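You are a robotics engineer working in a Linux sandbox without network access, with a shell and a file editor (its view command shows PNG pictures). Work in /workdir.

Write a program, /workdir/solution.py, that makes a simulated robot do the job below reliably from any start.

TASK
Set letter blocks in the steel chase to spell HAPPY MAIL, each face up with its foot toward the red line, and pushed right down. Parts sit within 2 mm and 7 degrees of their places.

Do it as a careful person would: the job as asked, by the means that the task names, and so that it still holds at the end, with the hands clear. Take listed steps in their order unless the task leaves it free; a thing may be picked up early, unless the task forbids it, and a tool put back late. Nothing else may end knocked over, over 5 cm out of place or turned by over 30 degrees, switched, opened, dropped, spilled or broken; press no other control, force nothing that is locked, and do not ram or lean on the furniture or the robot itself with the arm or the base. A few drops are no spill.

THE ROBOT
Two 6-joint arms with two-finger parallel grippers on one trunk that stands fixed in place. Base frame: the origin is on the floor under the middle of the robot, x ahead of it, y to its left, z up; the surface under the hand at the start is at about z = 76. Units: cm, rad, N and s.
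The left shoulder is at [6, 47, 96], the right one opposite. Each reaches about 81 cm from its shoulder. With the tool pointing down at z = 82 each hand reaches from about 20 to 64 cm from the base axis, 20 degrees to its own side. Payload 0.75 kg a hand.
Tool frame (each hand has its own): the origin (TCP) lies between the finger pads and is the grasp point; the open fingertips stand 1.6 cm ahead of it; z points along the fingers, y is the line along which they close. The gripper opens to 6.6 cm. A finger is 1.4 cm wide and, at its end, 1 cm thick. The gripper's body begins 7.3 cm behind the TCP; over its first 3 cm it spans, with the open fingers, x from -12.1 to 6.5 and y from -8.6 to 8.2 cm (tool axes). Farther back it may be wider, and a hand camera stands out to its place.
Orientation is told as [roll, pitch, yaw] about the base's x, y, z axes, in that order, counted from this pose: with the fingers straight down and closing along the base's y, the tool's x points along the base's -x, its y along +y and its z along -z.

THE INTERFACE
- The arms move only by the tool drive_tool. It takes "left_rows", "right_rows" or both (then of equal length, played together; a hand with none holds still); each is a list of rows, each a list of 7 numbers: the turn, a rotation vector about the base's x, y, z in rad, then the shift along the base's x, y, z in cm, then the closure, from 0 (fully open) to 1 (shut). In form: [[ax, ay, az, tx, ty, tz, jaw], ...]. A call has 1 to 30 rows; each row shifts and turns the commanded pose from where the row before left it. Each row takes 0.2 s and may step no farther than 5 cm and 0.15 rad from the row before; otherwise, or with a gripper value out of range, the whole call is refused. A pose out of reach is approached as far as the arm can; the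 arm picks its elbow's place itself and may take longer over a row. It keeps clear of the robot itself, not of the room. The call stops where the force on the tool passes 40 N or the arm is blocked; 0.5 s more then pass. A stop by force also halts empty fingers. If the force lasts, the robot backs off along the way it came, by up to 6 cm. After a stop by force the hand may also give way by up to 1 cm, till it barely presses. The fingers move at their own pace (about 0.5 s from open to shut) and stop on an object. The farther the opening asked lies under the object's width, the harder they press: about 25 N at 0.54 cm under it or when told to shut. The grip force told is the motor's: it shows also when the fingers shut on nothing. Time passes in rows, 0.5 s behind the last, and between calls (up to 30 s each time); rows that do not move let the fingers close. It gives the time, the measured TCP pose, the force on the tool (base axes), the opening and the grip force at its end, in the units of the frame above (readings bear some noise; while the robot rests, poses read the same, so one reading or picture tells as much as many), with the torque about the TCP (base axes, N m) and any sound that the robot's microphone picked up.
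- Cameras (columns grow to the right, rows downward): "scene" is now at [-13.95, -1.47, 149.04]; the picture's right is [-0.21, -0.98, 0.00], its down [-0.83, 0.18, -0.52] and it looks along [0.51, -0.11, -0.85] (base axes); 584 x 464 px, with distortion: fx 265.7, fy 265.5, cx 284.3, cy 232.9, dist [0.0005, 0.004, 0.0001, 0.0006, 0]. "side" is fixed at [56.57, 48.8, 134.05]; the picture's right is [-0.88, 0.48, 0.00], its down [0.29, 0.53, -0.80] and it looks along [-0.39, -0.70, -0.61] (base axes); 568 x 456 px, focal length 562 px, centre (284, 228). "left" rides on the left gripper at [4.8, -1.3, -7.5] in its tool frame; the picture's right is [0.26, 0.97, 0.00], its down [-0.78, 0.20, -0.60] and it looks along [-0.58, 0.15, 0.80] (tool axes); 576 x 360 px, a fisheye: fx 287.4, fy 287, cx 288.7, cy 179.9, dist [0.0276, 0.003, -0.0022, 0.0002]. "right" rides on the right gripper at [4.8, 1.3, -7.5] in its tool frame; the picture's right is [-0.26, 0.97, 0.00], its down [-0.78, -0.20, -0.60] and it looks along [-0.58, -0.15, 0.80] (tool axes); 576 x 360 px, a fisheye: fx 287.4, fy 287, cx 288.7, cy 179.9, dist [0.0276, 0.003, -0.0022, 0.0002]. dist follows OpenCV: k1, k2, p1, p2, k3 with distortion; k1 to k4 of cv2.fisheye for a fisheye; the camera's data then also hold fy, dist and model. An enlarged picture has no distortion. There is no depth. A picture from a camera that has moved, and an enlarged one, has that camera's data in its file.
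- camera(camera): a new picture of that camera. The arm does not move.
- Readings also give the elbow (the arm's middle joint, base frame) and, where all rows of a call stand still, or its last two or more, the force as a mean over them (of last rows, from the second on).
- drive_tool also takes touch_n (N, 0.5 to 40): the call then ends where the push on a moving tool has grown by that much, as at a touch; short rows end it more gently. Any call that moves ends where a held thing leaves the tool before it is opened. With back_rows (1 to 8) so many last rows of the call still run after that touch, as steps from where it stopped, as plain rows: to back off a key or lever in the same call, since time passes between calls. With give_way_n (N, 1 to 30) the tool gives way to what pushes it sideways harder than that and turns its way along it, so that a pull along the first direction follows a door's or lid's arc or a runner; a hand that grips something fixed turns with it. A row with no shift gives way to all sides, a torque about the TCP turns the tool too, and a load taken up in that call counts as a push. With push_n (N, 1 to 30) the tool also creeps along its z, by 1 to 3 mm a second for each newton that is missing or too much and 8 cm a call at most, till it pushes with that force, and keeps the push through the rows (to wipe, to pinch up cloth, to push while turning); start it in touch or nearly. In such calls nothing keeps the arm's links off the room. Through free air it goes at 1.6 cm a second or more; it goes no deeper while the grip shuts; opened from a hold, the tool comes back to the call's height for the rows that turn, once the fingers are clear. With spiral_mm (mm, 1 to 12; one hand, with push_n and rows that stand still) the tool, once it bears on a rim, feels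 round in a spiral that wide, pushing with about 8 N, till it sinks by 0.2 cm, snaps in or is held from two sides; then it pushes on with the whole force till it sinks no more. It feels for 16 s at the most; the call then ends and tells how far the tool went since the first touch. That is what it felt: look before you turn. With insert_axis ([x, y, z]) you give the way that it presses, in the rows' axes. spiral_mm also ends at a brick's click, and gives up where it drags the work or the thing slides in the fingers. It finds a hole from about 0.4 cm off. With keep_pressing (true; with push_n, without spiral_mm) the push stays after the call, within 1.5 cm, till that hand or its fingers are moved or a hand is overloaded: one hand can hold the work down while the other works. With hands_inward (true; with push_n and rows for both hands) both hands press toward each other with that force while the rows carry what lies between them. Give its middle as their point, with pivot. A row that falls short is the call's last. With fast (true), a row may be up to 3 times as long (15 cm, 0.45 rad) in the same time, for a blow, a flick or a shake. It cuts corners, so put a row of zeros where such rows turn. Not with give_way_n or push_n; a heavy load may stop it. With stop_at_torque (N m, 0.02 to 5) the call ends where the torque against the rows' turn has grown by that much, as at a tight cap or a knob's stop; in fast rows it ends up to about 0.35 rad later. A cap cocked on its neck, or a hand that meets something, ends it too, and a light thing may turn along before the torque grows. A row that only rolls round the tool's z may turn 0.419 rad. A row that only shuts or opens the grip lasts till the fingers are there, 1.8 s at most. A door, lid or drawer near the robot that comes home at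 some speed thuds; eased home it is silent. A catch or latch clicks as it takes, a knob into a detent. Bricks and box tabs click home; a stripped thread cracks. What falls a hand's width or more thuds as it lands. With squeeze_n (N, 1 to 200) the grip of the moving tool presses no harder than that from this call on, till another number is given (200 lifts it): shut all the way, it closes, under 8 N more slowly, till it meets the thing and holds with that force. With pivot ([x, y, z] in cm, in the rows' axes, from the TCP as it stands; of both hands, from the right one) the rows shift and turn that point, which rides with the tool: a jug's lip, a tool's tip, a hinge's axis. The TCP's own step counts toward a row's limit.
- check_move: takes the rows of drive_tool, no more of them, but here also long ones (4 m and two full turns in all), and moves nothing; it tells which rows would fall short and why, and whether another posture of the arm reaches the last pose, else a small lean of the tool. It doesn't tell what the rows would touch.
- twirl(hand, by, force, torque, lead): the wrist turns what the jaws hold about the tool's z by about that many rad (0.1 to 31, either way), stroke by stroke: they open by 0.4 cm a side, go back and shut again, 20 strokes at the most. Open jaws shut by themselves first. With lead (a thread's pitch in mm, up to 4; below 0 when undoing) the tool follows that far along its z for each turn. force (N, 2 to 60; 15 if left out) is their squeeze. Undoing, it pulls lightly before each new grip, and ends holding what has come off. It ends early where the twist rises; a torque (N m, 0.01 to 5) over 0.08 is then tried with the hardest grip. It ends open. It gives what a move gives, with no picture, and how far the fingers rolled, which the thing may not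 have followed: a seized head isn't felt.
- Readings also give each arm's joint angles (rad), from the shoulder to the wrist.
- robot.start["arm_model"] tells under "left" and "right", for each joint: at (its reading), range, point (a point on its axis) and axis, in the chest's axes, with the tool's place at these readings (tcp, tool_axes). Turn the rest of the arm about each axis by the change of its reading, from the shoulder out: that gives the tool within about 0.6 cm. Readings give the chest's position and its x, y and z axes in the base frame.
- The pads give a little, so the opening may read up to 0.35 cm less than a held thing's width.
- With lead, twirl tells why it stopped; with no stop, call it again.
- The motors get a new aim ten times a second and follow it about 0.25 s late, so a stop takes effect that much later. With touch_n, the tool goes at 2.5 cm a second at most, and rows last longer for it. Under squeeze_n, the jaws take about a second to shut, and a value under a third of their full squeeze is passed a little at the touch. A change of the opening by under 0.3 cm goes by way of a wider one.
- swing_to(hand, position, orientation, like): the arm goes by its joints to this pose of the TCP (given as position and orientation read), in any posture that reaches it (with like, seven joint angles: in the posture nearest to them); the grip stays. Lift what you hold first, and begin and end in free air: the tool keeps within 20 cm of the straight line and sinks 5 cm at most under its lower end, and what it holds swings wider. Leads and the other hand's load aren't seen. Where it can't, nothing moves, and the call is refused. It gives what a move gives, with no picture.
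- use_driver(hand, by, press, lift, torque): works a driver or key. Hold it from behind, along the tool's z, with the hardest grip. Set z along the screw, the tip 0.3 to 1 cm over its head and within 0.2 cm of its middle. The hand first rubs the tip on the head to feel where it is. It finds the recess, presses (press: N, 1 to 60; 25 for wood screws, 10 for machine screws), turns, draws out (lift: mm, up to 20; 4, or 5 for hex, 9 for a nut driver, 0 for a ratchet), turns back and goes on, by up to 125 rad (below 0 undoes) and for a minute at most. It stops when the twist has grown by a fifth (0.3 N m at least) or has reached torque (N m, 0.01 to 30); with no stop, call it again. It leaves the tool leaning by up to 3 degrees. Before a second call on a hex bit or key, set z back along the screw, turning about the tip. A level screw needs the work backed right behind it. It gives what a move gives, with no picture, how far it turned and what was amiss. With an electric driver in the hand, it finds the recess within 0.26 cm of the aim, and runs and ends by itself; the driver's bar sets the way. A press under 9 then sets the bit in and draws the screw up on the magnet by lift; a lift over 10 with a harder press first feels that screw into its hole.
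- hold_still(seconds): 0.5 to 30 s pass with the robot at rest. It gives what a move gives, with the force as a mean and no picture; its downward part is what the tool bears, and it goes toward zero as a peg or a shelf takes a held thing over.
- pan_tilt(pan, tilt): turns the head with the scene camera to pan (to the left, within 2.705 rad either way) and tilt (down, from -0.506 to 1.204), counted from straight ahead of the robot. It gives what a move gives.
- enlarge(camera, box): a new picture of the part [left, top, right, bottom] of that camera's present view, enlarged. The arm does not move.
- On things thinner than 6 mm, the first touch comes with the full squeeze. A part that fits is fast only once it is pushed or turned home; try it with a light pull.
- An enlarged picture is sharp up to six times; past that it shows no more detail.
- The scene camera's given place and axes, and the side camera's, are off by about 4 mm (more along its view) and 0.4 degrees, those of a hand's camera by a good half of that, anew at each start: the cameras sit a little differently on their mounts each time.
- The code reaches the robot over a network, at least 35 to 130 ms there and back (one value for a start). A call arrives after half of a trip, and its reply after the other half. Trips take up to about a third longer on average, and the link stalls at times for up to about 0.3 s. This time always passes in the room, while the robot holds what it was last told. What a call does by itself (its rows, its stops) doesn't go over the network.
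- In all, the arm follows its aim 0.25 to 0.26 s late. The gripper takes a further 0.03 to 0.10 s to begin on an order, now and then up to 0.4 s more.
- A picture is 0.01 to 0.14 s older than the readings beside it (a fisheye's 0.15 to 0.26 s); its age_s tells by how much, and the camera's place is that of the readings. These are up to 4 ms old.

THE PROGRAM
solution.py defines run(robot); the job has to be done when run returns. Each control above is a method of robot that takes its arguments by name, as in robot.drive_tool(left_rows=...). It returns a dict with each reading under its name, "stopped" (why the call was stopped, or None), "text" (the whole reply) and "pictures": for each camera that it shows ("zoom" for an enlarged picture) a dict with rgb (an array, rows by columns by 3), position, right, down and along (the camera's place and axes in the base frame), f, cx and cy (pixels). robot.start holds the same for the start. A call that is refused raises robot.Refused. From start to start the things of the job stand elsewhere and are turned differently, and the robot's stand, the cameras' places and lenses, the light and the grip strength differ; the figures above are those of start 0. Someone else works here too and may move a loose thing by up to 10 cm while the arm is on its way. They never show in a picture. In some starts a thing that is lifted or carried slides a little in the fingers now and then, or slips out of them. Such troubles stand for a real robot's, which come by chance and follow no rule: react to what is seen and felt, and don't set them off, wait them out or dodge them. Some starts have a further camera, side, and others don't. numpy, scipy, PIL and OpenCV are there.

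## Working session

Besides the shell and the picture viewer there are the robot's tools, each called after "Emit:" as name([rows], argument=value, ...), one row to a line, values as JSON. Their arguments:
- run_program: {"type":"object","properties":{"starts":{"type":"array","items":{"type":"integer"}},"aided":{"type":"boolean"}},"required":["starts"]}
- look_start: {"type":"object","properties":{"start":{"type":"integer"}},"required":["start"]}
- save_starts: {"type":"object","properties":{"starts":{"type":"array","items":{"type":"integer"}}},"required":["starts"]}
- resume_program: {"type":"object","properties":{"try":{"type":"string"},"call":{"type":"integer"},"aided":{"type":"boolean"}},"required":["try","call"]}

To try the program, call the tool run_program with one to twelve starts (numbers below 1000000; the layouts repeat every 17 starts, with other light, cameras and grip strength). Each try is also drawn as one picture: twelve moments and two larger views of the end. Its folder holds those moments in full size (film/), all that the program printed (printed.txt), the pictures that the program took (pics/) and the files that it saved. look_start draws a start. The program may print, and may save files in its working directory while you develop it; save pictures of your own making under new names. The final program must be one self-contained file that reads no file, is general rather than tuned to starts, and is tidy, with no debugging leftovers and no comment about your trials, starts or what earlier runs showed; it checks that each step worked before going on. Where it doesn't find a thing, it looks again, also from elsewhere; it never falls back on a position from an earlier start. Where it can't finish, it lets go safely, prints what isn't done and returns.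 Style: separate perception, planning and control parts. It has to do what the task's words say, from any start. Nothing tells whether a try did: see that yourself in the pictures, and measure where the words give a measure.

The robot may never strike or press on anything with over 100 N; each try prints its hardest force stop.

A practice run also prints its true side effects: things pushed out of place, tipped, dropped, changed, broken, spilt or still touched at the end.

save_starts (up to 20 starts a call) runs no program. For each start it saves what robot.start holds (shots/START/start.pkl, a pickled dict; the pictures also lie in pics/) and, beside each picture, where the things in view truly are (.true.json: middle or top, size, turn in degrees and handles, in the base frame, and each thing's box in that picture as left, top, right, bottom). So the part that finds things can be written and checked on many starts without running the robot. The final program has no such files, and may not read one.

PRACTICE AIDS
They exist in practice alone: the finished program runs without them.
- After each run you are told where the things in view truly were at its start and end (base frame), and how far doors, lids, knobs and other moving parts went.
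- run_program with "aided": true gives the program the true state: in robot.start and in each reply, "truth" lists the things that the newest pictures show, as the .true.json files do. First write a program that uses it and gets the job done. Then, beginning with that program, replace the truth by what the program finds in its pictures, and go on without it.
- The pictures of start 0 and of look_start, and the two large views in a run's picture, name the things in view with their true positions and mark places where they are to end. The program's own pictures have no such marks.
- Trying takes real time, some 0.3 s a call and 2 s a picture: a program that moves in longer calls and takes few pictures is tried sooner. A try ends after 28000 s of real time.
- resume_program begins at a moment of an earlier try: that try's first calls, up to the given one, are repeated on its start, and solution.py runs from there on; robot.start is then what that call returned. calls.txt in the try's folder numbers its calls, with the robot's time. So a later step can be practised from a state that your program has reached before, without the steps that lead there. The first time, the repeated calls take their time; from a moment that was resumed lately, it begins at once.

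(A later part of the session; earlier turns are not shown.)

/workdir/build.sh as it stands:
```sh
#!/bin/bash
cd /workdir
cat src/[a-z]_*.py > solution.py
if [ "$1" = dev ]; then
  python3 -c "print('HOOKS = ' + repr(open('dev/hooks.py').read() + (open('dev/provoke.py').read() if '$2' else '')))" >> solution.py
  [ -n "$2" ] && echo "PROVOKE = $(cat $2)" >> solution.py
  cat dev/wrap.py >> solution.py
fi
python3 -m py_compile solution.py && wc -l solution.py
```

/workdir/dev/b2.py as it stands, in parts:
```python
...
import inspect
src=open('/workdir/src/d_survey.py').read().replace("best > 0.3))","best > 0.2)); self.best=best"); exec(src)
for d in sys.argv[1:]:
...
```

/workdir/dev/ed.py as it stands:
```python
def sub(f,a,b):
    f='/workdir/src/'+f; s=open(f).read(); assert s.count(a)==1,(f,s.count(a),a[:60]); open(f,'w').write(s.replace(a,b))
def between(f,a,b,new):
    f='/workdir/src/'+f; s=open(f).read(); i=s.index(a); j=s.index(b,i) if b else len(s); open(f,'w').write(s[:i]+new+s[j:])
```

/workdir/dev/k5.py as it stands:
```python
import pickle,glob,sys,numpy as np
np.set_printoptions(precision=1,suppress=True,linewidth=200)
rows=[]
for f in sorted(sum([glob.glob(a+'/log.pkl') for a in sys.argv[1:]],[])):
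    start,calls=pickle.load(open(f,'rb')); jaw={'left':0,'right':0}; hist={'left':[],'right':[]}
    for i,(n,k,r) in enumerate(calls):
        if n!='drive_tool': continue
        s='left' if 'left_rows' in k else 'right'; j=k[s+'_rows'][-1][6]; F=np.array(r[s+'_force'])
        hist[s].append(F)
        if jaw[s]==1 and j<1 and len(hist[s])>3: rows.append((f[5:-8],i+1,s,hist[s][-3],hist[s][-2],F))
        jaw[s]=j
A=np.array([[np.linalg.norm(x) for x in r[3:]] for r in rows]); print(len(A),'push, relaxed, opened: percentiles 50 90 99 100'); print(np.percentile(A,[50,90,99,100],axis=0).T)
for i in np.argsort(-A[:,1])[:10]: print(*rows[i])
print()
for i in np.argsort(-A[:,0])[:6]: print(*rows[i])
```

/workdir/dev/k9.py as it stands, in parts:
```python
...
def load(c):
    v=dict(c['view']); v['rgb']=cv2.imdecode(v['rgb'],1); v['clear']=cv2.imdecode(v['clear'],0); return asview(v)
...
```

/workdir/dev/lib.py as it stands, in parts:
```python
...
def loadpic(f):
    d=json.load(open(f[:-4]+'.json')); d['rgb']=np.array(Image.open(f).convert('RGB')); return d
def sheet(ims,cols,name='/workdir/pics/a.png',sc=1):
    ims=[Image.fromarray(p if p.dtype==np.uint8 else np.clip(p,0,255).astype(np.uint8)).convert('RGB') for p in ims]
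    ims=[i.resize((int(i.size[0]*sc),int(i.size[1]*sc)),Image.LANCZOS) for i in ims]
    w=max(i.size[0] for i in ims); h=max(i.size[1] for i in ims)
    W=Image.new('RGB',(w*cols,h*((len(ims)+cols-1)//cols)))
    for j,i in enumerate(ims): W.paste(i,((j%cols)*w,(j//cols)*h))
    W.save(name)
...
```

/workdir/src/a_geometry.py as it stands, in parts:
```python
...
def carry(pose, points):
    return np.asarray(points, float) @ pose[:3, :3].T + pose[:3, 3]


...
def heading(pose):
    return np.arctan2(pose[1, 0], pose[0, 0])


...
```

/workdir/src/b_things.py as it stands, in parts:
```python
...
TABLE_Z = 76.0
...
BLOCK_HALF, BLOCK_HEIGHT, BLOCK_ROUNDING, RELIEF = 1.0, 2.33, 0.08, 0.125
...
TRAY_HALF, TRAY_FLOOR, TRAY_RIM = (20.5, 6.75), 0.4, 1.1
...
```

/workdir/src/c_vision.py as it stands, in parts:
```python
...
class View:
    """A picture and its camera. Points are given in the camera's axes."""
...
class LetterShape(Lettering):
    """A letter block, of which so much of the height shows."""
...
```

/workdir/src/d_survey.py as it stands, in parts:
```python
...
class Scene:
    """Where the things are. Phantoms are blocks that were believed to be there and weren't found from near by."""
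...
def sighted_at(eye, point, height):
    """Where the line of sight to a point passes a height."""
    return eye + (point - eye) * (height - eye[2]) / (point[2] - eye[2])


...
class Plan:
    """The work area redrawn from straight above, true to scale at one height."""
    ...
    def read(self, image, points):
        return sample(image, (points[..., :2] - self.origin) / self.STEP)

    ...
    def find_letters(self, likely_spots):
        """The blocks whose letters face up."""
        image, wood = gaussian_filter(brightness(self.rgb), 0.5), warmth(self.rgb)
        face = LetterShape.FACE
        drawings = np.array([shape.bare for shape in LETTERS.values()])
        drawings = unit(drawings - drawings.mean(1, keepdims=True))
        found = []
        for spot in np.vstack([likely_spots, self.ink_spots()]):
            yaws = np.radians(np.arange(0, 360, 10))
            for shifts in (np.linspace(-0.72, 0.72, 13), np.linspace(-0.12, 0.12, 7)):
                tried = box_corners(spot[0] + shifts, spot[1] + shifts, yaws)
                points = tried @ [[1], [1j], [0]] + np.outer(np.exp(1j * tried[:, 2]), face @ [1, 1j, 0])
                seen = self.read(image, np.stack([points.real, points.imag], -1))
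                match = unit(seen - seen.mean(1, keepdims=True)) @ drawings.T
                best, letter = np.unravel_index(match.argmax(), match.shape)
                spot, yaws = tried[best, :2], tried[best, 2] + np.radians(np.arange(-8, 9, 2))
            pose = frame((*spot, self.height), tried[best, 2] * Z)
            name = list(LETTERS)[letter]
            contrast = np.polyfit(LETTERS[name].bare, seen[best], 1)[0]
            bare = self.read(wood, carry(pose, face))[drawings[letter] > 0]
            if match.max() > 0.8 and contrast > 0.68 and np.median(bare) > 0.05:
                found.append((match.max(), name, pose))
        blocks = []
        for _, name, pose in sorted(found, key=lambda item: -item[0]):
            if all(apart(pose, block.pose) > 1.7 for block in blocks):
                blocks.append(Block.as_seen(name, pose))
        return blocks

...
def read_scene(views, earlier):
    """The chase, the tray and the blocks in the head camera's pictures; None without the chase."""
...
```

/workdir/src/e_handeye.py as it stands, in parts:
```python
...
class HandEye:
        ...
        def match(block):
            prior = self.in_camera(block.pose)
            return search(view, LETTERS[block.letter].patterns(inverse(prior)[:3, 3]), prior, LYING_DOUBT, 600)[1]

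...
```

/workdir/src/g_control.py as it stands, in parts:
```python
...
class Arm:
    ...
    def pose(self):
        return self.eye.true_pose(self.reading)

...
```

```bash
cd /workdir; export OMP_NUM_THREADS=1; cat > dev/k13.py <<'E'
exec(open('/workdir/dev/lib.py').read())
d=sys.argv[1]; views=[View(loadpic(f'{d}/pics/{n}_zoom.png')) for n in sys.argv[2:5]]
sc=read_scene(views,Scene())
for b in sc.loose: print(b.letter,b.pose[:3,3],np.degrees(heading(b.pose)).round())
P=Plan(views,TABLE_Z+TRAY_FLOOR+BLOCK_HEIGHT); im=P.rgb.astype(np.uint8).copy()
for b in sc.loose:
    u=((sighted_at(P.eye,b.pose[:3,3],P.height)[:2]-P.origin)/P.STEP).astype(int); cv2.circle(im,tuple(map(int,u)),20,(255,0,0) if b.letter=='I' else (0,255,0),1)
im=np.ascontiguousarray(np.rot90(im[::-1],1)[:,::-1]) if False else im
sheet([np.ascontiguousarray(im.transpose(1,0,2)[::-1,::-1])],1,sc=1.4)
E
python3 dev/k13.py runs/032_start323 005 006 007; sed -n 250,268p runs/032_start323/calls.txt | cut -c1-250
```

```text
Y [36.6  -7.16 78.73] -162.0
S [43.84 -1.2  78.73] -98.0
A [ 38.96 -17.64  78.73] 176.0
O [38.24  4.12 78.73] -2.0
M [ 32.58  -36.485  78.33 ] -94.0
P [38.4  -1.12 78.73] 0.0
L [38.04  9.4  78.73] -80.0
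T [ 44.56 -22.72  78.73] -80.0
E [ 38.76 -11.96  78.73] -76.0
A [44.44 10.56 78.73] -150.0
P [ 43.92 -16.    78.73] -90.0
H [44.   -6.56 78.73] -94.0
R [ 44.2  -12.12  78.73] -100.0
I [43.64  4.32 78.73] -88.0
I [20.472  1.167 78.33 ] 0.0
I [20.512 -2.534 78.33 ] 180.0
250 374.3 s drive_tool
251 377.3 s drive_tool
252 379.0 s swing_to
253 384.4 s drive_tool
254 385.8 s drive_tool
255 387.0 s drive_tool
256 387.0 s enlarge
257 395.5 s drive_tool
258 398.3 s swing_to
259 399.4 s pan_tilt
260 399.4 s camera
261 399.5 s enlarge
262 399.6 s enlarge
263 399.7 s enlarge
264 409.7 s drive_tool
265 411.2 s drive_tool
266 412.2 s drive_tool
267 412.3 s enlarge
268 420.9 s drive_tool
```

View /workdir/pics/a.png

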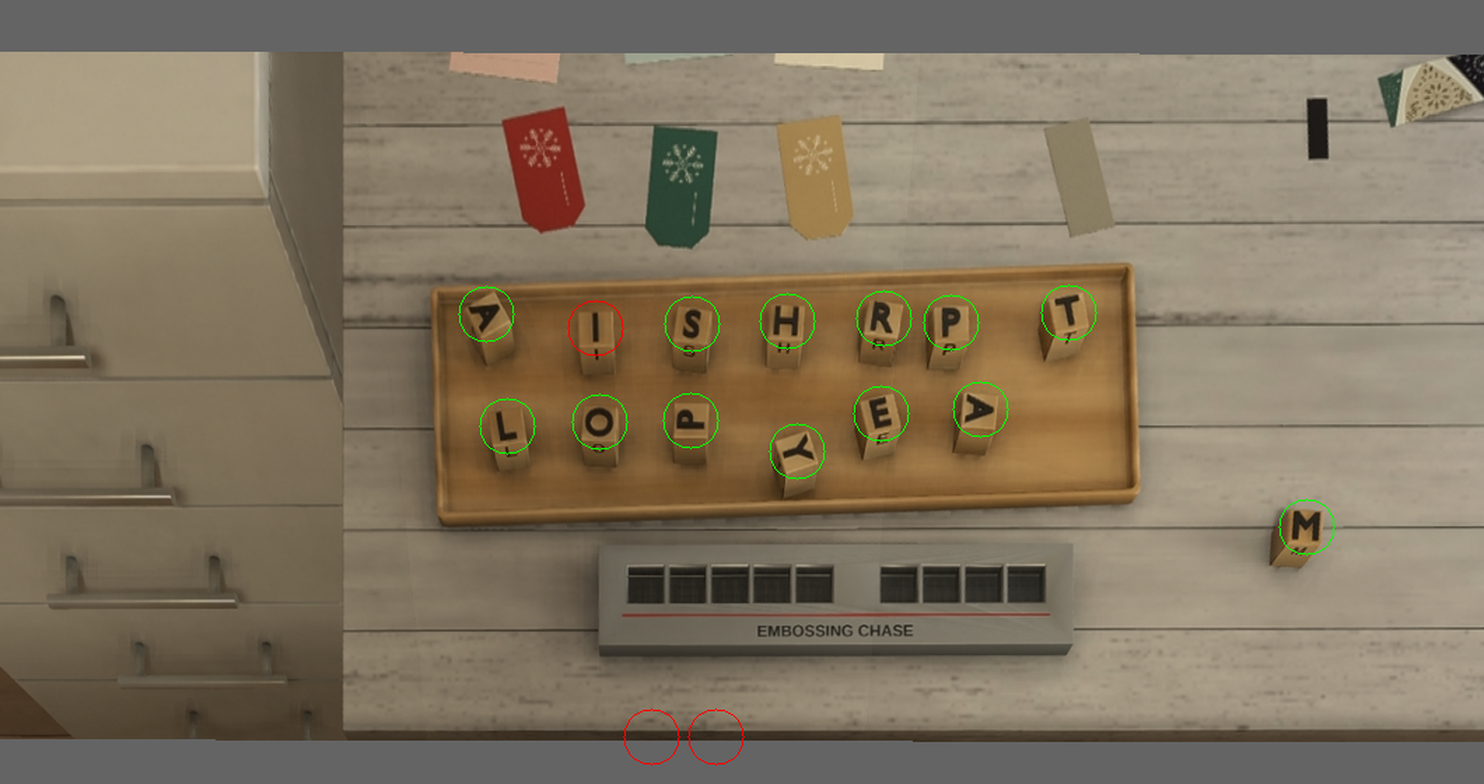

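```bash
cd /workdir; export OMP_NUM_THREADS=1 OPENBLAS_NUM_THREADS=1; cat > dev/k14.py <<'E'
exec(open('/workdir/dev/lib.py').read())
part=int(sys.argv[1])
for d in sorted(glob.glob('/workdir/runs/03[12]_*'))[part::2]+sorted(glob.glob('/workdir/runs/029_*'))[part::2]:
    fs=sorted(glob.glob(d+'/pics/00*_zoom.png'))[:3]
    if len(fs)<3: print(d,'no pics'); continue
    views=[View(loadpic(f)) for f in fs]; sc=read_scene(views,Scene())
    P=Plan(views,TABLE_Z+TRAY_FLOOR+BLOCK_HEIGHT)
    c=Counter(b.letter for b in sc.loose); want=Counter('HAPPYMAILEORST')
    out=[]
    for b in sc.loose:
        if c[b.letter]>want[b.letter]:
            pose=b.pose.copy(); pose[:3,3]=sighted_at(P.eye,pose[:3,3],P.height)
            out.append('%s(%.1f,%.1f shown %.2f)'%(b.letter,*b.pose[:2,3],P.read(P.shown,carry(pose,LetterShape.FACE)).mean()))
    print(d[-12:],'missing',list((want-c).elements()),*out,flush=True)
E
(python3 dev/k14.py 0 > /tmp/o0.txt 2>&1 &); python3 dev/k14.py 1 > /tmp/o1.txt 2>&1; sleep 5; cat /tmp/o0.txt /tmp/o1.txt | cut -c1-200 | head -50
```

```text
031_start300 missing []
031_start313 missing []
031_start315 missing []
031_start317 missing []
031_start319 missing []
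031_start321 missing []
032_start323 missing [] I(43.6,4.3 shown 1.00) I(20.5,1.2 shown 0.64) I(20.5,-2.5 shown 0.65)
032_start325 missing []
032_start327 missing []
032_start329 missing []
032_start331 missing []
032_start333 missing [] I(50.1,7.4 shown 1.00) I(20.6,37.6 shown 0.61)
029_start300 missing []
029_start302 missing []
029_start304 missing []
029_start306 missing [] I(43.8,3.8 shown 1.00) I(20.4,10.8 shown 0.61) I(20.4,14.2 shown 0.61) I(20.5,21.0 shown 0.64) I(20.5,23.1 shown 0.64)
029_start308 missing []
029_start310 missing []
031_start312 missing []
031_start314 missing [] I(45.2,10.7 shown 1.00) I(20.6,-6.9 shown 0.64) I(20.6,16.9 shown 0.61) I(20.6,13.4 shown 0.61) I(20.6,-4.1 shown 0.61)
031_start316 missing []
031_start318 missing []
031_start320 missing []
031_start322 missing []
032_start324 missing []
032_start326 missing []
032_start328 missing []
032_start330 missing []
032_start332 missing []
032_start334 missing []
029_start301 missing []
029_start303 missing []
029_start305 missing []
029_start307 missing []
029_start309 missing []
029_start311 missing []
```

```bash
cd /workdir; export OMP_NUM_THREADS=1 OPENBLAS_NUM_THREADS=1; python3 - <<'E'
exec(open('dev/ed.py').read())
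sub('d_survey.py','''            if match.max() > 0.8 and contrast > 0.68 and np.median(bare) > 0.05:
''','''            in_sight = self.read(self.shown, carry(pose, face)).mean() > 0.8
            if in_sight and match.max() > 0.8 and contrast > 0.68 and np.median(bare) > 0.05:
''')
E
(python3 dev/k14.py 0 > /tmp/o0.txt 2>&1 &); python3 dev/k14.py 1 > /tmp/o1.txt 2>&1; sleep 5; cat /tmp/o0.txt /tmp/o1.txt | cut -c14-200 | sort | uniq -c | head; cat dev/k6.py | head -30; python3 dev/k6.py 032 2>&1 | cut -c1-200 | head -30; python3 dev/k5.py 032 2>&1 | cut -c1-200 | head -20
```

```text
     36 missing []
import re,sys,numpy as np,collections
np.set_printoptions(precision=2,suppress=True,linewidth=200)
S=collections.defaultdict(list)
num=lambda s:np.array(s.split(),float)
for d in sys.argv[1:]:
    L=open(d+'/diag.txt').read().split('\n'); cal=0; first=False
    for i,l in enumerate(L):
        tag=d[5:]+l.split(' ')[0]
        m=re.search(r'fit (\w+) match (\S+) sup (\S+) d \[(.*?)\] sd \[(.*?)\]',l)
        if m:
            nxt=L[i+1]; kind=m[1] if m[1] in('Finge','Chase') else 'held' if 'hold change' in nxt else 'block' if 'block moved' in nxt else 'other'
            if kind=='Chase' and L[i+1].split(' ')[0]==l.split(' ')[0] and ('fit Chase' in nxt or 'BEARINGS' in nxt): continue
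            S[kind+' score'].append((float(m[2])+float(m[3]),tag))
            if kind in('Chase','block'): S[kind+' -shift mm'].append((-np.abs(num(m[4])[:3]).max(),tag))
        m=re.search(r'SEAT \d \w \[(.*?)\]',l)
        if m: v=num(m[1]); S['seat -z'].append((-v[2],tag)); S['seat -xy'].append((-np.hypot(*v[:2]),tag)); S['seat -turn'].append((-np.linalg.norm(v[3:]),tag))
        if 'TRANSFER' in l: first=True
        m=re.search(r'hold change \[(.*?)\]',l)
        if m:
            v=num(m[1]); S[('first' if first else 'later')+' hold -shift'].append((-np.abs(v[:3]).max(),tag)); S[('first' if first else 'later')+' hold -turn'].append((-np.abs(v[3:]).max(),tag)); first=False
        m=re.search(r'RATIO (\S+)',l)
        if m: r=float(m[1]); S['marked -ratio' if r<.68 else 'plain ratio'].append((-r if r<.68 else r,tag))
for k,v in sorted(S.items()):
    v.sort(); print('%-18s n %4d med %6.2f 1%% %6.2f worst'%(k,len(v),np.median([x[0] for x in v]),np.percentile([x[0] for x in v],1)),' '.join('%.2f@%s'%x for x in v[:3]))
Traceback (most recent call last):
  File "/workdir/dev/k6.py", line 6, in <module>
    L=open(d+'/diag.txt').read().split('\n'); cal=0; first=False
      ~~~~^^^^^^^^^^^^^^^
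FileNotFoundError: [Errno 2] No such file or directory: '032/diag.txt'
0 push, relaxed, opened: percentiles 50 90 99 100
Traceback (most recent call last):
  File "/workdir/dev/k5.py", line 12, in <module>
    A=np.array([[np.linalg.norm(x) for x in r[3:]] for r in rows]); print(len(A),'push, relaxed, opened: percentiles 50 90 99 100'); print(np.percentile(A,[50,90,99,100],axis=0).T)
                                                                                                                                           ~~~~~~~~~~~~~^^^^^^^^^^^^^^^^^^^^^^^^^
```

```bash
cd /workdir; python3 dev/k6.py runs/032_* 2>&1 | cut -c1-200 | head -30; python3 dev/k5.py runs/032_* 2>&1 | cut -c1-200 | head -20
```

```text
Chase -shift mm    n  786 med  -0.36 1%  -1.68 worst -3.98@032_start325[47] -2.83@032_start328[48] -2.62@032_start333[45]
Chase score        n  786 med   1.59 1%   1.15 worst 1.04@032_start328[406] 1.05@032_start324[57] 1.06@032_start334[337]
Finge score        n   24 med   1.95 1%   1.92 worst 1.92@032_start330[8] 1.92@032_start331[19] 1.93@032_start323[19]
block -shift mm    n  498 med  -0.56 1%  -2.82 worst -3.69@032_start325[65] -3.53@032_start327[64] -3.48@032_start327[317]
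block score        n  498 med   1.96 1%   1.78 worst 1.73@032_start332[258] 1.73@032_start332[261] 1.74@032_start334[143]
first hold -shift  n  128 med  -0.43 1%  -2.76 worst -4.28@032_start333[295] -2.78@032_start331[159] -2.69@032_start332[270]
first hold -turn   n  128 med  -0.42 1%  -2.35 worst -2.44@032_start324[373] -2.37@032_start324[77] -2.31@032_start331[159]
held score         n  606 med   1.74 1%   1.58 worst 1.50@032_start330[197] 1.56@032_start323[198] 1.57@032_start323[196]
later hold -shift  n  478 med  -0.06 1%  -0.41 worst -2.27@032_start332[242] -1.11@032_start323[158] -0.58@032_start328[337]
later hold -turn   n  478 med  -0.18 1%  -1.05 worst -1.53@032_start332[242] -1.24@032_start324[285] -1.22@032_start326[230]
other score        n   93 med   0.77 1%   0.34 worst 0.27@032_start323[267] 0.35@032_start323[267] 0.36@032_start323[256]
seat -turn         n  216 med  -0.44 1%  -1.07 worst -1.11@032_start328[88] -1.09@032_start329[485] -1.07@032_start326[366]
seat -xy           n  216 med  -0.42 1%  -0.97 worst -1.10@032_start327[278] -0.98@032_start328[314] -0.97@032_start323[249]
seat -z            n  216 med   0.31 1%  -0.45 worst -0.54@032_start331[220] -0.45@032_start329[105] -0.45@032_start331[172]
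128 push, relaxed, opened: percentiles 50 90 99 100
[[14.1 20.3 23.7 31.4]
 [ 4.1 10.9 17.2 19.9]
 [ 3.5  8.5 11.9 13.4]]
032_start334 308 left [-8.1 21.   6.3] [  8.5 -17.7   3.3] [  5.5 -12.2   0.5]
032_start332 54 right [ 0.8 -1.  10.5] [ -9.  -15.   -0.8] [-1.8 -2.5  0. ]
032_start334 349 left [-10.8  28.    9.2] [  6.5 -15.    2.3] [ 3.2 -7.6 -0.4]
032_start330 62 right [-0.7 -2.4 11.4] [ -7.9 -12.9  -0.8] [1.3 3.1 0.6]
032_start325 149 right [ -7.4 -12.8   7.7] [ 8.1 12.3 -1.2] [3.2 5.6 0.7]
032_start331 346 left [-9.3 21.   5.4] [  5.6 -11.3  -0.3] [-0.2  0.8  0.6]
032_start334 237 right [ 3.1  4.9 14.8] [ 5.6 10.9  2.8] [ 2.9  5.3 -0.5]
032_start323 81 left [-6.8 15.   6. ] [  5.2 -11.4   0.9] [ 0.8  0.  -1.8]
032_start324 150 right [ 3.5  6.8 10.3] [ -6.3 -10.5  -0.5] [ 2.7  5.  -0.1]
032_start328 180 right [-3.8 -7.7 10.1] [ -5.9 -10.6  -1. ] [0.4 0.4 0.4]

032_start334 349 left [-10.8  28.    9.2] [  6.5 -15.    2.3] [ 3.2 -7.6 -0.4]
032_start328 351 left [-11.2  19.8   6.6] [-5.6  8.8 -0.9] [-5.5 10.4 -0.7]
032_start331 346 left [-9.3 21.   5.4] [  5.6 -11.3  -0.3] [-0.2  0.8  0.6]
032_start334 195 left [-10.4  19.5   8.2] [-1.8  3.5 -1.8] [ 2.9 -6.6 -0.3]
032_start334 308 left [-8.1 21.   6.3] [  8.5 -17.7   3.3] [  5.5 -12.2   0.5]
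```

```bash
cd /workdir; cat dev/provoke.py | head -70; cat dev/pv1.txt dev/pv2.txt; cat dev/wrap.py; ls -d runs/02[0-8]_* | tr '\n' ' '
```

```text
def provoke(say):
    """Development only: lets blocks go at chosen moments."""
    G=globals(); n={'t':0}; plan=PROVOKE
    ins=Job.insert
    def insert(j,arm,goal,opening):
        n['t']+=1; what=plan.get(n['t'])
        if what is None: return ins(j,arm,goal,opening)
        say('PROVOKE',what); mouth=raised(goal,POCKET_DEPTH)
        if what[0]=='drop':      # somewhere on the way
            arm.rise(TRAVEL_Z+.3); p=arm.pose; q=raised(mouth,2)@arm.hold
            p[:2,3]+=what[1]*(q-p)[:2,3]; arm.go(p)
        if what[0]=='onto':      # over the edge of the nearest other block
            arm.rise(TRAVEL_Z+.3); p=arm.pose; h=arm.held
            b=min((b for b in j.scene.loose if b is not arm.block),key=lambda b:np.linalg.norm((b.pose-h)[:2,3]))
            p[:2,3]+=(b.pose-h)[:2,3]-what[1]*unit((b.pose-h)[:2,3]); arm.go(p)
        if what[0] in('mouth','half'):
            arm.travel(raised(mouth,2)@arm.hold,TRAVEL_Z+.3); j.check_hold(arm); j.hover_over(arm,mouth@frame(what[1]),.04)
        arm.set_opening(3.4); arm.jaw=1.0; arm.play([])
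        raise Setback('provoked')
    Job.insert=insert
provoke(say)
{1:('mouth',(0.3,0,0)),3:('onto',1.5),5:('mouth',(0,0.45,0)),7:('drop',0.6),9:('mouth',(0.55,0.1,0))}
{2:('drop',0.2),4:('drop',0.75),7:('onto',1.4),10:('drop',0.95)}


# ---- development wrapper ----
_run = run
def run(robot):
    import pickle, time, traceback
    np.set_printoptions(precision=2, suppress=True, linewidth=220)
    calls = []; out = open('diag.txt', 'w')
    def say(*a): print('[%d]' % len(calls), *a, file=out, flush=True)
    def strip(r):
        r = dict(r); r['pictures'] = {k: {a: b for a, b in p.items() if a != 'rgb'} for k, p in r.get('pictures', {}).items()}; return r
    class Proxy:
        Refused = robot.Refused; start = robot.start
        def __getattr__(self, name):
            def call(**kw):
                r = getattr(robot, name)(**kw); calls.append((name, kw, strip(r)))
                if r.get('stopped'): say('STOP', r['stopped'], r['text'][:200])
                return r
            return call
    exec(HOOKS, globals(), {'say': say})
    try: _run(Proxy())
    except Exception: traceback.print_exc(); say(traceback.format_exc())
    finally: pickle.dump((strip(robot.start), calls), open('log.pkl', 'wb'))
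runs/020_start19 runs/020_start39 runs/020_start5 runs/021_start19 runs/021_start39 runs/022_start200 runs/022_start201 runs/022_start202 runs/022_start203 runs/022_start204 runs/022_start205 runs/022_start206 runs/022_start207 runs/023_start208 runs/023_start209 runs/023_start210 runs/023_start211 runs/023_start212 runs/023_start213 runs/023_start214 runs/023_start215 runs/023_start216 runs/023_start217 runs/023_start218 runs/023_start219 runs/024_start202 runs/024_start210 runs/024_start213 runs/024_start214 runs/025_start23 runs/025_start25 runs/025_start39 runs/026_start39 runs/027_start14 runs/027_start21 runs/027_start22 runs/028_start14 runs/028_start21 runs/028_start22 
```

```bash
cd /workdir; ./build.sh dev dev/pv1.txt
```

```text
1959 solution.py
```

Emit:
run_program(starts=[324,327,331,334], aided=true)

```text
start 324: the program ran to its end; ended at 4727 s after 1743 calls; force stops 0; side effects: type a2 on the floor; picture: runs/033_start324/film.png
truly, at the start (base frame, cm): letter h block middle [49.3, -4.0, 77.6], turned -95.0 degrees; letter a block middle [43.9, -14.9, 77.6], turned 174.0 degrees; letter p block middle [43.9, 1.6, 77.6], turned -3.0 degrees; letter p block middle [49.3, -14.9, 77.6], turned 99.0 degrees; letter y block middle [43.9, -4.0, 77.6], turned -101.0 degrees; letter m block middle [30.9, -21.4, 77.2], turned -29.0 degrees; letter a block middle [51.5, 14.7, 77.6], turned -72.0 degrees; letter i block middle [49.3, 6.8, 77.6], turned -90.0 degrees; letter l block middle [43.9, 12.1, 77.6], turned -83.0 degrees; letter e block middle [43.9, -9.2, 77.6], turned -78.0 degrees; letter t block middle [49.3, -20.1, 77.6], turned -81.0 degrees; letter r block middle [49.3, -9.6, 77.6], turned -100.0 degrees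; steel chase middle [34.2, -4.0, 76.7], turned -90.0 degrees; type tray middle [46.6, -4.0, 76.5], turned -90.0 degrees; letter o block middle [43.9, 6.8, 77.6], turned -95.0 degrees; letter s block middle [49.3, 1.3, 77.6], turned -101.0 degrees
truly, at the end (base frame, cm): letter h block middle [34.8, 7.0, 77.7], turned -90.0 degrees; letter a block middle [34.8, 4.5, 77.7], turned -90.0 degrees; letter p block middle [34.9, 2.1, 77.7], turned -90.0 degrees; letter p block middle [34.8, -0.3, 77.7], turned -90.0 degrees; letter y block middle [34.8, -2.8, 77.7], turned -90.0 degrees; letter m block middle [34.8, -7.7, 77.7], turned -90.0 degrees; letter a block middle [42.9, 55.3, 1.0], turned -175.0 degrees; letter i block middle [34.8, -12.6, 77.7], turned -90.0 degrees; letter l block middle [34.8, -15.0, 77.7], turned -90.0 degrees; letter t block middle [49.3, -20.1, 77.6], turned -81.0 degrees; black card strip middle [62.3, -32.5, 76.0]; patterned paper strip middle [64.8, -40.2, 76.1]
Looking again: provoked
Looking again: provoked
Looking again: provoked
Looking again: provoked
Looking again: provoked
Looking again: not found: A
Looking again: not found: A
Looking again: not found: A
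Looking again: not found: A
Looking again: not found: A
Looking again: not found: A
Looking again: a toppled block is not where it was
Not set: A in place 8
Not checked: H in place 1, A in place 2, P in place 3, P in place 4, Y in place 5, M in place 7, I in place 9, L in place 10

start 327: the program ran to its end; ended at 1260 s after 793 calls; force stops 0; side effects: none; picture: runs/033_start327/film.png
truly, at the start (base frame, cm): letter h block middle [42.8, -9.5, 77.6], turned 45.0 degrees; letter a block middle [38.9, -19.9, 77.6], turned 174.0 degrees; letter p block middle [38.9, -3.4, 77.6], turned -3.0 degrees; letter p block middle [44.3, -19.9, 77.6], turned 99.0 degrees; letter y block middle [38.9, -9.0, 77.6], turned -101.0 degrees; letter m block middle [30.7, -36.9, 77.2], turned -158.0 degrees; letter a block middle [42.6, 8.8, 77.6], turned 145.0 degrees; letter i block middle [43.7, 0.6, 77.6], turned -24.0 degrees; letter l block middle [37.2, 9.6, 77.6], turned -13.0 degrees; letter o block middle [38.9, 1.8, 77.6], turned -95.0 degrees; steel chase middle [29.2, -9.0, 76.7], turned -90.0 degrees; letter s block middle [44.3, -3.7, 77.6], turned -101.0 degrees; letter e block middle [38.9, -14.2, 77.6], turned -78.0 degrees; type tray middle [41.6, -9.0, 76.5], turned -90.0 degrees; gift tag middle [55.0, 8.0, 76.0], turned 12.0 degrees; letter r block middle [44.3, -14.6, 77.6], turned -100.0 degrees
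truly, at the end (base frame, cm): letter h block middle [29.8, 2.0, 77.7], turned -90.0 degrees; letter a block middle [29.8, -15.1, 77.7], turned -90.0 degrees; letter p block middle [29.8, -2.8, 77.7], turned -90.0 degrees; letter p block middle [29.8, -5.3, 77.7], turned -90.0 degrees; letter y block middle [29.8, -7.7, 77.7], turned -90.0 degrees; letter m block middle [29.8, -12.6, 77.7], turned -90.0 degrees; letter a block middle [29.8, -0.5, 77.7], turned -90.0 degrees; letter i block middle [29.8, -17.6, 77.7], turned -90.0 degrees; letter l block middle [29.8, -20.0, 77.7], turned -90.0 degrees; letter t block middle [44.3, -25.1, 77.6], turned -81.0 degrees; black card strip middle [57.3, -37.5, 76.0]; patterned paper strip middle [59.8, -45.2, 76.1]; letter e block middle [38.9, -14.3, 77.6], turned -78.0 degrees; card scrap middle [54.5, -23.5, 76.0], turned -76.0 degrees; letter r block middle [44.3, -14.6, 77.6], turned -100.0 degrees; letter scale tare button middle [65.4, 52.5, 77.9], slid to -0.0 (shut 0.0, open 0.2)
truly, parts that move: letter scale tare button slides from 0 (shut) to 2 (open) mm: -0 at the start, -0 to -0 on the way, -0 at the end
Looking again: provoked
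Looking again: provoked
Looking again: the fingers did not get down beside a toppled block
Looking again: provoked
Looking again: provoked
Looking again: provoked
HAPPY MAIL is set.

start 331: the program ran to its end; ended at 1244 s after 761 calls; force stops 0; side effects: none; picture: runs/033_start331/film.png
truly, at the start (base frame, cm): letter h block middle [44.3, 1.0, 77.6], turned -95.0 degrees; letter a block middle [38.9, -9.9, 77.6], turned 174.0 degrees; letter p block middle [37.0, 6.6, 77.6], turned 82.0 degrees; letter p block middle [44.3, -9.9, 77.6], turned 99.0 degrees; letter y block middle [37.9, 2.0, 77.6], turned 78.0 degrees; letter m block middle [29.5, -27.8, 77.2], turned 106.0 degrees; letter a block middle [45.5, 15.0, 77.6], turned -106.0 degrees; letter i block middle [44.4, 10.2, 77.6], turned -27.0 degrees; letter l block middle [37.6, 18.5, 77.6], turned -126.0 degrees; steel chase middle [29.2, 1.0, 76.7], turned -90.0 degrees; letter e block middle [38.9, -4.2, 77.6], turned -78.0 degrees; letter r block middle [44.3, -4.6, 77.6], turned -100.0 degrees; type tray middle [41.6, 1.0, 76.5], turned -90.0 degrees; letter o block middle [38.9, 11.8, 77.6], turned -95.0 degrees; letter s block middle [44.3, 6.3, 77.6], turned -101.0 degrees; letter t block middle [44.3, -15.1, 77.6], turned -81.0 degrees
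truly, at the end (base frame, cm): letter h block middle [29.8, 12.0, 77.7], turned -90.0 degrees; letter a block middle [29.8, -5.2, 77.7], turned -90.0 degrees; letter p block middle [29.8, 7.1, 77.7], turned -90.0 degrees; letter p block middle [29.8, 4.7, 77.7], turned -90.0 degrees; letter y block middle [29.8, 2.2, 77.7], turned -90.0 degrees; letter m block middle [29.8, -2.7, 77.7], turned -90.0 degrees; letter a block middle [29.8, 9.5, 77.7], turned -90.0 degrees; letter i block middle [29.8, -7.6, 77.7], turned -90.0 degrees; letter l block middle [29.8, -10.1, 77.7], turned -90.0 degrees; patterned paper strip middle [59.9, -35.2, 76.1]; black card strip middle [57.3, -27.5, 76.0]; letter t block middle [44.3, -15.1, 77.6], turned -81.0 degrees; letter o block middle [38.9, 11.8, 77.6], turned -95.0 degrees; gift tag middle [55.0, 18.0, 76.0], turned 12.0 degrees
Looking again: provoked
Looking again: the left hand was stopped: stopped in row 4 (left hand): the held thing left the tool; the commanded pose is now the measured one
Looking again: provoked
Looking again: provoked
Looking again: provoked
Looking again: provoked
HAPPY MAIL is set.

start 334: the program ran to its end; ended at 1303 s after 798 calls; force stops 0; side effects: none; picture: runs/033_start334/film.png
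truly, at the start (base frame, cm): letter h block middle [44.0, 0.5, 77.6], turned -96.0 degrees; letter a block middle [38.5, -10.3, 77.6], turned 173.0 degrees; letter p block middle [38.7, 6.1, 77.6], turned -3.0 degrees; letter p block middle [43.9, -10.3, 77.6], turned 98.0 degrees; letter y block middle [39.8, 1.7, 77.6], turned -73.0 degrees; letter m block middle [31.1, -22.5, 77.2], turned 127.0 degrees; letter a block middle [44.1, 16.6, 77.6], turned -82.0 degrees; letter i block middle [45.0, 11.7, 77.6], turned 84.0 degrees; letter l block middle [37.1, 15.9, 77.6], turned 122.0 degrees; letter o block middle [38.7, 11.4, 77.6], turned -96.0 degrees; letter e block middle [38.6, -4.7, 77.6], turned -78.0 degrees; steel chase middle [29.2, 1.0, 76.7], turned -90.0 degrees; letter s block middle [44.0, 5.9, 77.6], turned -101.0 degrees; letter r block middle [44.0, -5.0, 77.6], turned -101.0 degrees; letter t block middle [43.9, -15.6, 77.6], turned -81.0 degrees; gift tag middle [55.0, 18.0, 76.0], turned 12.0 degrees
truly, at the end (base frame, cm): letter h block middle [29.9, 12.0, 77.7], turned -90.0 degrees; letter a block middle [29.8, -5.2, 77.7], turned -90.0 degrees; letter p block middle [29.9, 7.1, 77.7], turned -90.0 degrees; letter p block middle [29.9, 4.7, 77.7], turned -90.0 degrees; letter y block middle [29.9, 2.2, 77.7], turned -90.0 degrees; letter m block middle [29.8, -2.7, 77.7], turned -90.0 degrees; letter a block middle [29.9, 9.5, 77.7], turned -90.0 degrees; letter i block middle [29.8, -7.6, 77.7], turned -90.0 degrees; letter l block middle [29.8, -10.0, 77.7], turned -90.0 degrees; patterned paper strip middle [59.9, -35.2, 76.1]; letter t block middle [43.9, -15.6, 77.6], turned -81.0 degrees; black card strip middle [57.3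, -27.5, 76.0]; letter o block middle [38.8, 11.3, 77.6], turned -96.0 degrees; gift tag middle [55.0, 18.0, 76.0], turned 12.0 degrees
Looking again: provoked
Looking again: provoked
Looking again: provoked
Looking again: provoked
Looking again: provoked
Looking again: the fingers did not get down beside P
HAPPY MAIL is set.
```

```bash
cd /workdir; ./build.sh; grep -n -E "TRANSFER|SURVEY|PRINT|PROVOKE|ASIDE|STOP|SEARCH|TURNUP" runs/033_start324/diag.txt | cut -c1-190 | head -60; python3 - <<'E'
import pickle
s,C=pickle.load(open('/workdir/runs/033_start324/log.pkl','rb'))
last=None
for i,(n,k,r) in enumerate(C):
    for l in r.get('text','').split('\n'):
        if 'thud' in l or 'sound' in l or 'heard' in l: print(i+1,n,l[:150])
    T=r.get('truth')
    if T:
        T=T if isinstance(T,list) else T.get('things',[])
        A=[(tuple(t['centre']),t.get('tilt')) for t in T if t['name']=='letter a block']
        if A!=last and i<420: print(i+1,n,A)
        last=A
E
```

```text
1934 solution.py
2:[7] SURVEY chase [34.38 -4.44 77.43] placed {} loose YOATLASPPMERHI
50:[30] TRANSFER H right Grip(quarter=0, lean=np.float64(0.3839724354387525), depth=1.05, opening=3.0) 0 1.8 [49.41 -4.41 78.73]
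71:[47] PROVOKE ('mouth', (0.3, 0, 0))
96:[65] PRINT Looking again: provoked
99:[74] SURVEY chase [34.38 -4.46 77.43] placed {} loose YOATLAPSPEMRIH
121:[83] TRANSFER H left Grip(quarter=0, lean=np.float64(0.0), depth=1.05, opening=3.0) None 0.0 [34.97  6.56 79.16]
166:[89] PRINT DISTURBED H
167:[89] TRANSFER H left Grip(quarter=2, lean=np.float64(0.230508569786821), depth=1.05, opening=3.0) None 1.6 [34.97  7.72 78.76]
217:[97] ASIDE H
233:[111] TRANSFER H left Grip(quarter=0, lean=np.float64(0.0), depth=1.05, opening=3.0) 0 0.1 [48.81 10.65 78.73]
304:[152] TRANSFER A left Grip(quarter=2, lean=np.float64(0.0), depth=1.05, opening=3.0) 1 0.1 [51.52 14.16 78.73]
318:[163] PROVOKE ('onto', 1.5)
321:[167] PRINT Looking again: provoked
325:[175] SURVEY chase [34.38 -4.44 77.43] placed {0: 'H'} loose YOLPTESPAMRI????
410:[233] TRANSFER A right Grip(quarter=2, lean=np.float64(-0.24434609527920614), depth=1.05, opening=3.0) 1 0.8 [ 43.92 -15.32  78.73]
483:[275] TRANSFER P left Grip(quarter=2, lean=np.float64(0.12217304763960307), depth=1.05, opening=3.0) 2 0.9 [43.96  1.08 78.73]
497:[288] PROVOKE ('mouth', (0, 0.45, 0))
514:[300] PRINT Looking again: provoked
518:[309] SURVEY chase [34.38 -4.46 77.43] placed {0: 'H', 1: 'A'} loose YOLTESPMRPI?
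544:[327] TRANSFER P left Grip(quarter=2, lean=np.float64(0.0), depth=1.05, opening=3.0) 2 0.0 [33.27  1.62 79.76]
558:[332] PRINT DISTURBED P
559:[332] TRANSFER Y right Grip(quarter=0, lean=np.float64(0.12217304763960307), depth=1.05, opening=3.0) 4 0.3 [43.96 -4.44 78.73]
603:[358] TRANSFER M right Grip(quarter=0, lean=np.float64(0.0), depth=1.05, opening=3.0) 6 0.0 [ 30.97 -21.76  78.33]
617:[368] PROVOKE ('drop', 0.6)
620:[372] PRINT Looking again: provoked
624:[380] SURVEY chase [34.38 -4.44 77.43] placed {0: 'H', 1: 'A', 4: 'Y'} loose OLTEPSMRPI
625:[380] TRANSFER P left Grip(quarter=2, lean=np.float64(0.0), depth=1.05, opening=3.0) 2 0.0 [33.27  1.62 79.76]
639:[383] PRINT DISTURBED P
640:[383] TRANSFER M right Grip(quarter=0, lean=np.float64(0.0), depth=1.05, opening=3.0) 6 0.0 [ 33.11 -13.52  79.76]
692:[418] TRANSFER I left Grip(quarter=3, lean=np.float64(0.24434609527920614), depth=1.05, opening=3.0) None 4.2 [49.45  6.35 78.73]
735:[452] TRANSFER I right Grip(quarter=0, lean=np.float64(0.0), depth=1.05, opening=3.0) 8 0.0 [32.53 -5.67 79.76]
751:[467] PROVOKE ('mouth', (0.55, 0.1, 0))
772:[482] PRINT Looking again: provoked
773:[482] ASIDE I
789:[501] SURVEY chase [34.38 -4.46 77.43] placed {0: 'H', 1: 'A', 4: 'Y', 6: 'M'} loose OTLPESRPI
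790:[501] TRANSFER P left Grip(quarter=2, lean=np.float64(0.0), depth=1.05, opening=3.0) 2 0.0 [33.27  1.62 79.76]
804:[504] PRINT DISTURBED P
805:[504] TRANSFER I right Grip(quarter=0, lean=np.float64(0.12217304763960307), depth=1.05, opening=3.0) 8 0.5 [43.44 -3.6  78.73]
853:[534] TRANSFER L left Grip(quarter=2, lean=np.float64(0.12217304763960307), depth=1.05, opening=3.0) None 3.7 [43.96 11.52 78.73]
888:[561] TRANSFER L right Grip(quarter=2, lean=np.float64(0.0), depth=1.05, opening=3.0) 9 0.0 [32.53 -3.24 79.76]
934:[590] TRANSFER A left Grip(quarter=0, lean=np.float64(0.0), depth=1.05, opening=3.0) None 0.0 [34.97  4.12 78.86]
948:[602] ASIDE A
959:[611] TRANSFER P left Grip(quarter=1, lean=np.float64(0.21906496877182546), depth=1.05, opening=3.0) None 1.6 [33.82  1.72 78.76]
981:[622] ASIDE P
992:[631] TRANSFER A left Grip(quarter=2, lean=np.float64(0.0), depth=1.05, opening=3.0) 1 0.0 [43.57 12.48 78.73]
1056:[665] TRANSFER P left Grip(quarter=2, lean=np.float64(0.12217304763960307), depth=1.05, opening=3.0) 2 1.3 [43.57 -0.05 78.73]
1107:[699] TRANSFER P right Grip(quarter=0, lean=np.float64(0.0), depth=1.05, opening=3.0) 3 2.1 [ 49.32 -15.28  78.73]
1154:[730] SEARCH ['A']
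1158:[734] SEARCH ['A']
1162:[737] SEARCH ['A']
1166:[741] SEARCH ['A']
1191:[759] SEARCH ['A']
1211:[779] SEARCH ['A']
1239:[803] SEARCH ['A']
1243:[808] SEARCH ['A']
1270:[831] SEARCH ['A']
1274:[835] SEARCH ['A']
1341:[878] SEARCH ['A']
1345:[881] PRINT Looking again: not found: A
1348:[888] SURVEY chase [34.38 -4.46 77.43] placed {0: 'H', 4: 'Y', 6: 'M', 8: 'I', 9: 'L', 1: 'A', 2: 'P', 3: 'P'} loose TOSER
1 swing_to [((43.9, -14.9, 77.6), 0), ((51.5, 14.7, 77.6), 0)]
163 drive_tool [((43.9, -14.9, 77.6), 0), ((51.5, 14.7, 77.5), 0)]
164 drive_tool [((43.9, -14.9, 77.6), 0), ((51.6, 14.8, 81.7), 0)]
165 drive_tool [((43.9, -14.9, 77.6), 0), ((45.4, 12.5, 81.5), 0)]
166 drive_tool [((43.9, -14.9, 77.6), 0), ((45.0, 34.1, 31.8), 49)]
167 drive_tool heard: thud
167 drive_tool [((43.9, -14.9, 77.6), 0), ((42.9, 55.3, 1.0), 90)]
251 drive_tool [((43.8, -14.8, 77.6), 0), ((42.9, 55.3, 1.0), 90)]
252 drive_tool [((43.9, -14.6, 81.9), 1), ((42.9, 55.3, 1.0), 90)]
253 drive_tool [((35.0, 4.2, 81.7), 0), ((42.9, 55.3, 1.0), 90)]
254 drive_tool [((34.9, 4.2, 80.6), 0), ((42.9, 55.3, 1.0), 90)]
256 drive_tool [((34.8, 4.5, 79.5), 1), ((42.9, 55.3, 1.0), 90)]
258 drive_tool [((34.8, 4.5, 79.3), 0), ((42.9, 55.3, 1.0), 90)]
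259 drive_tool [((34.9, 4.5, 78.4), 1), ((42.9, 55.3, 1.0), 90)]
261 drive_tool [((34.9, 4.5, 80.1), 1), ((42.9, 55.3, 1.0), 90)]
263 drive_tool [((34.9, 4.6, 79.5), 1), ((42.9, 55.3, 1.0), 90)]
265 drive_tool [((34.8, 4.5, 79.4), 0), ((42.9, 55.3, 1.0), 90)]
266 drive_tool [((34.8, 4.5, 79.3), 1), ((42.9, 55.3, 1.0), 90)]
267 drive_tool [((34.8, 4.5, 79.2), 0), ((42.9, 55.3, 1.0), 90)]
268 drive_tool [((34.8, 4.5, 78.2), 0), ((42.9, 55.3, 1.0), 90)]
270 drive_tool [((34.9, 4.6, 77.7), 0), ((42.9, 55.3, 1.0), 90)]
272 drive_tool [((34.9, 4.5, 77.9), 0), ((42.9, 55.3, 1.0), 90)]
273 drive_tool [((34.8, 4.5, 77.7), 0), ((42.9, 55.3, 1.0), 90)]
```

```bash
cd /workdir; ./build.sh; rm -rf keep/src034; cp -r src keep/src034; cp solution.py keep/solution_034.py; awk 'length>120{print FILENAME": "FNR}' solution.py; grep -n -i -E "truth|debug|pickle|open\(|HOOKS|PROVOKE|trial|start [0-9]|earlier run|imwrite|\.save" solution.py; grep -n "#" solution.py | grep -v "# ====" | cut -c1-150; grep -n "print(" solution.py; python3 -m pyflakes solution.py 2>&1 | head -5; python3 - <<'E'
import ast,re
s=open('/workdir/solution.py').read(); t=ast.parse(s)
names=[n.name for n in ast.walk(t) if isinstance(n,(ast.FunctionDef,ast.ClassDef))]+[n.id for n in ast.walk(t) if isinstance(n,ast.Name) and n.id.isupper()]+[a.asname or a.name for n in ast.walk(t) if isinstance(n,(ast.Import,ast.ImportFrom)) for a in n.names]
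print('used once:',sorted({n for n in names if len(re.findall(r'\b'+n+r'\b',s))<2}))
E
```

```text
1934 solution.py
17:# Geometry
149:# The things of the job
156:# A block's frame lies in the middle of its letter's face, y toward the letter's head.
162:# The chase's frame lies in the middle of its top, x along the text, y away from the red line.
170:# Outlines of the raised letters as x y pairs in 0.01 cm; a hole follows after a bar.
190:# The straight-sided letters of the words EMBOSSING CHASE on the chase's margin, and where each begins.
202:# A finger in the tool's axes, y counted outward from its inner face.
256:# Perception: fitting known shapes to pictures
259:# The change of colour across an edge, from its left to its right.
661:# Perception: the table as the head's camera shows it
960:# Perception: what a hand's camera shows
963:# How far a block may be from where it is believed: on a level surface, in a pocket, or any way up.
1134:# Planning
1380:# Control: one arm
1390:    # How far a joint's aim has to lie from it while it moves back or forth; the shoulder's lag grows with the reach.
1574:# Control: the job
1672:    # ---- Looking with the hands
1797:    # ---- Moving blocks
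1608:                print("Looking again:", setback)
1634:                print("The hands are not clear:", setback)
1638:                print(label, ", ".join(f"{TEXT[slot]} in place {slot + 1}" for slot in slots))
1793:            print(f"{block.letter} is not right down")
1932:        print(f"{TEXT} is set.")
python3.13: No module named pyflakes
used once: ['__post_init__', 'map_coordinates']
```

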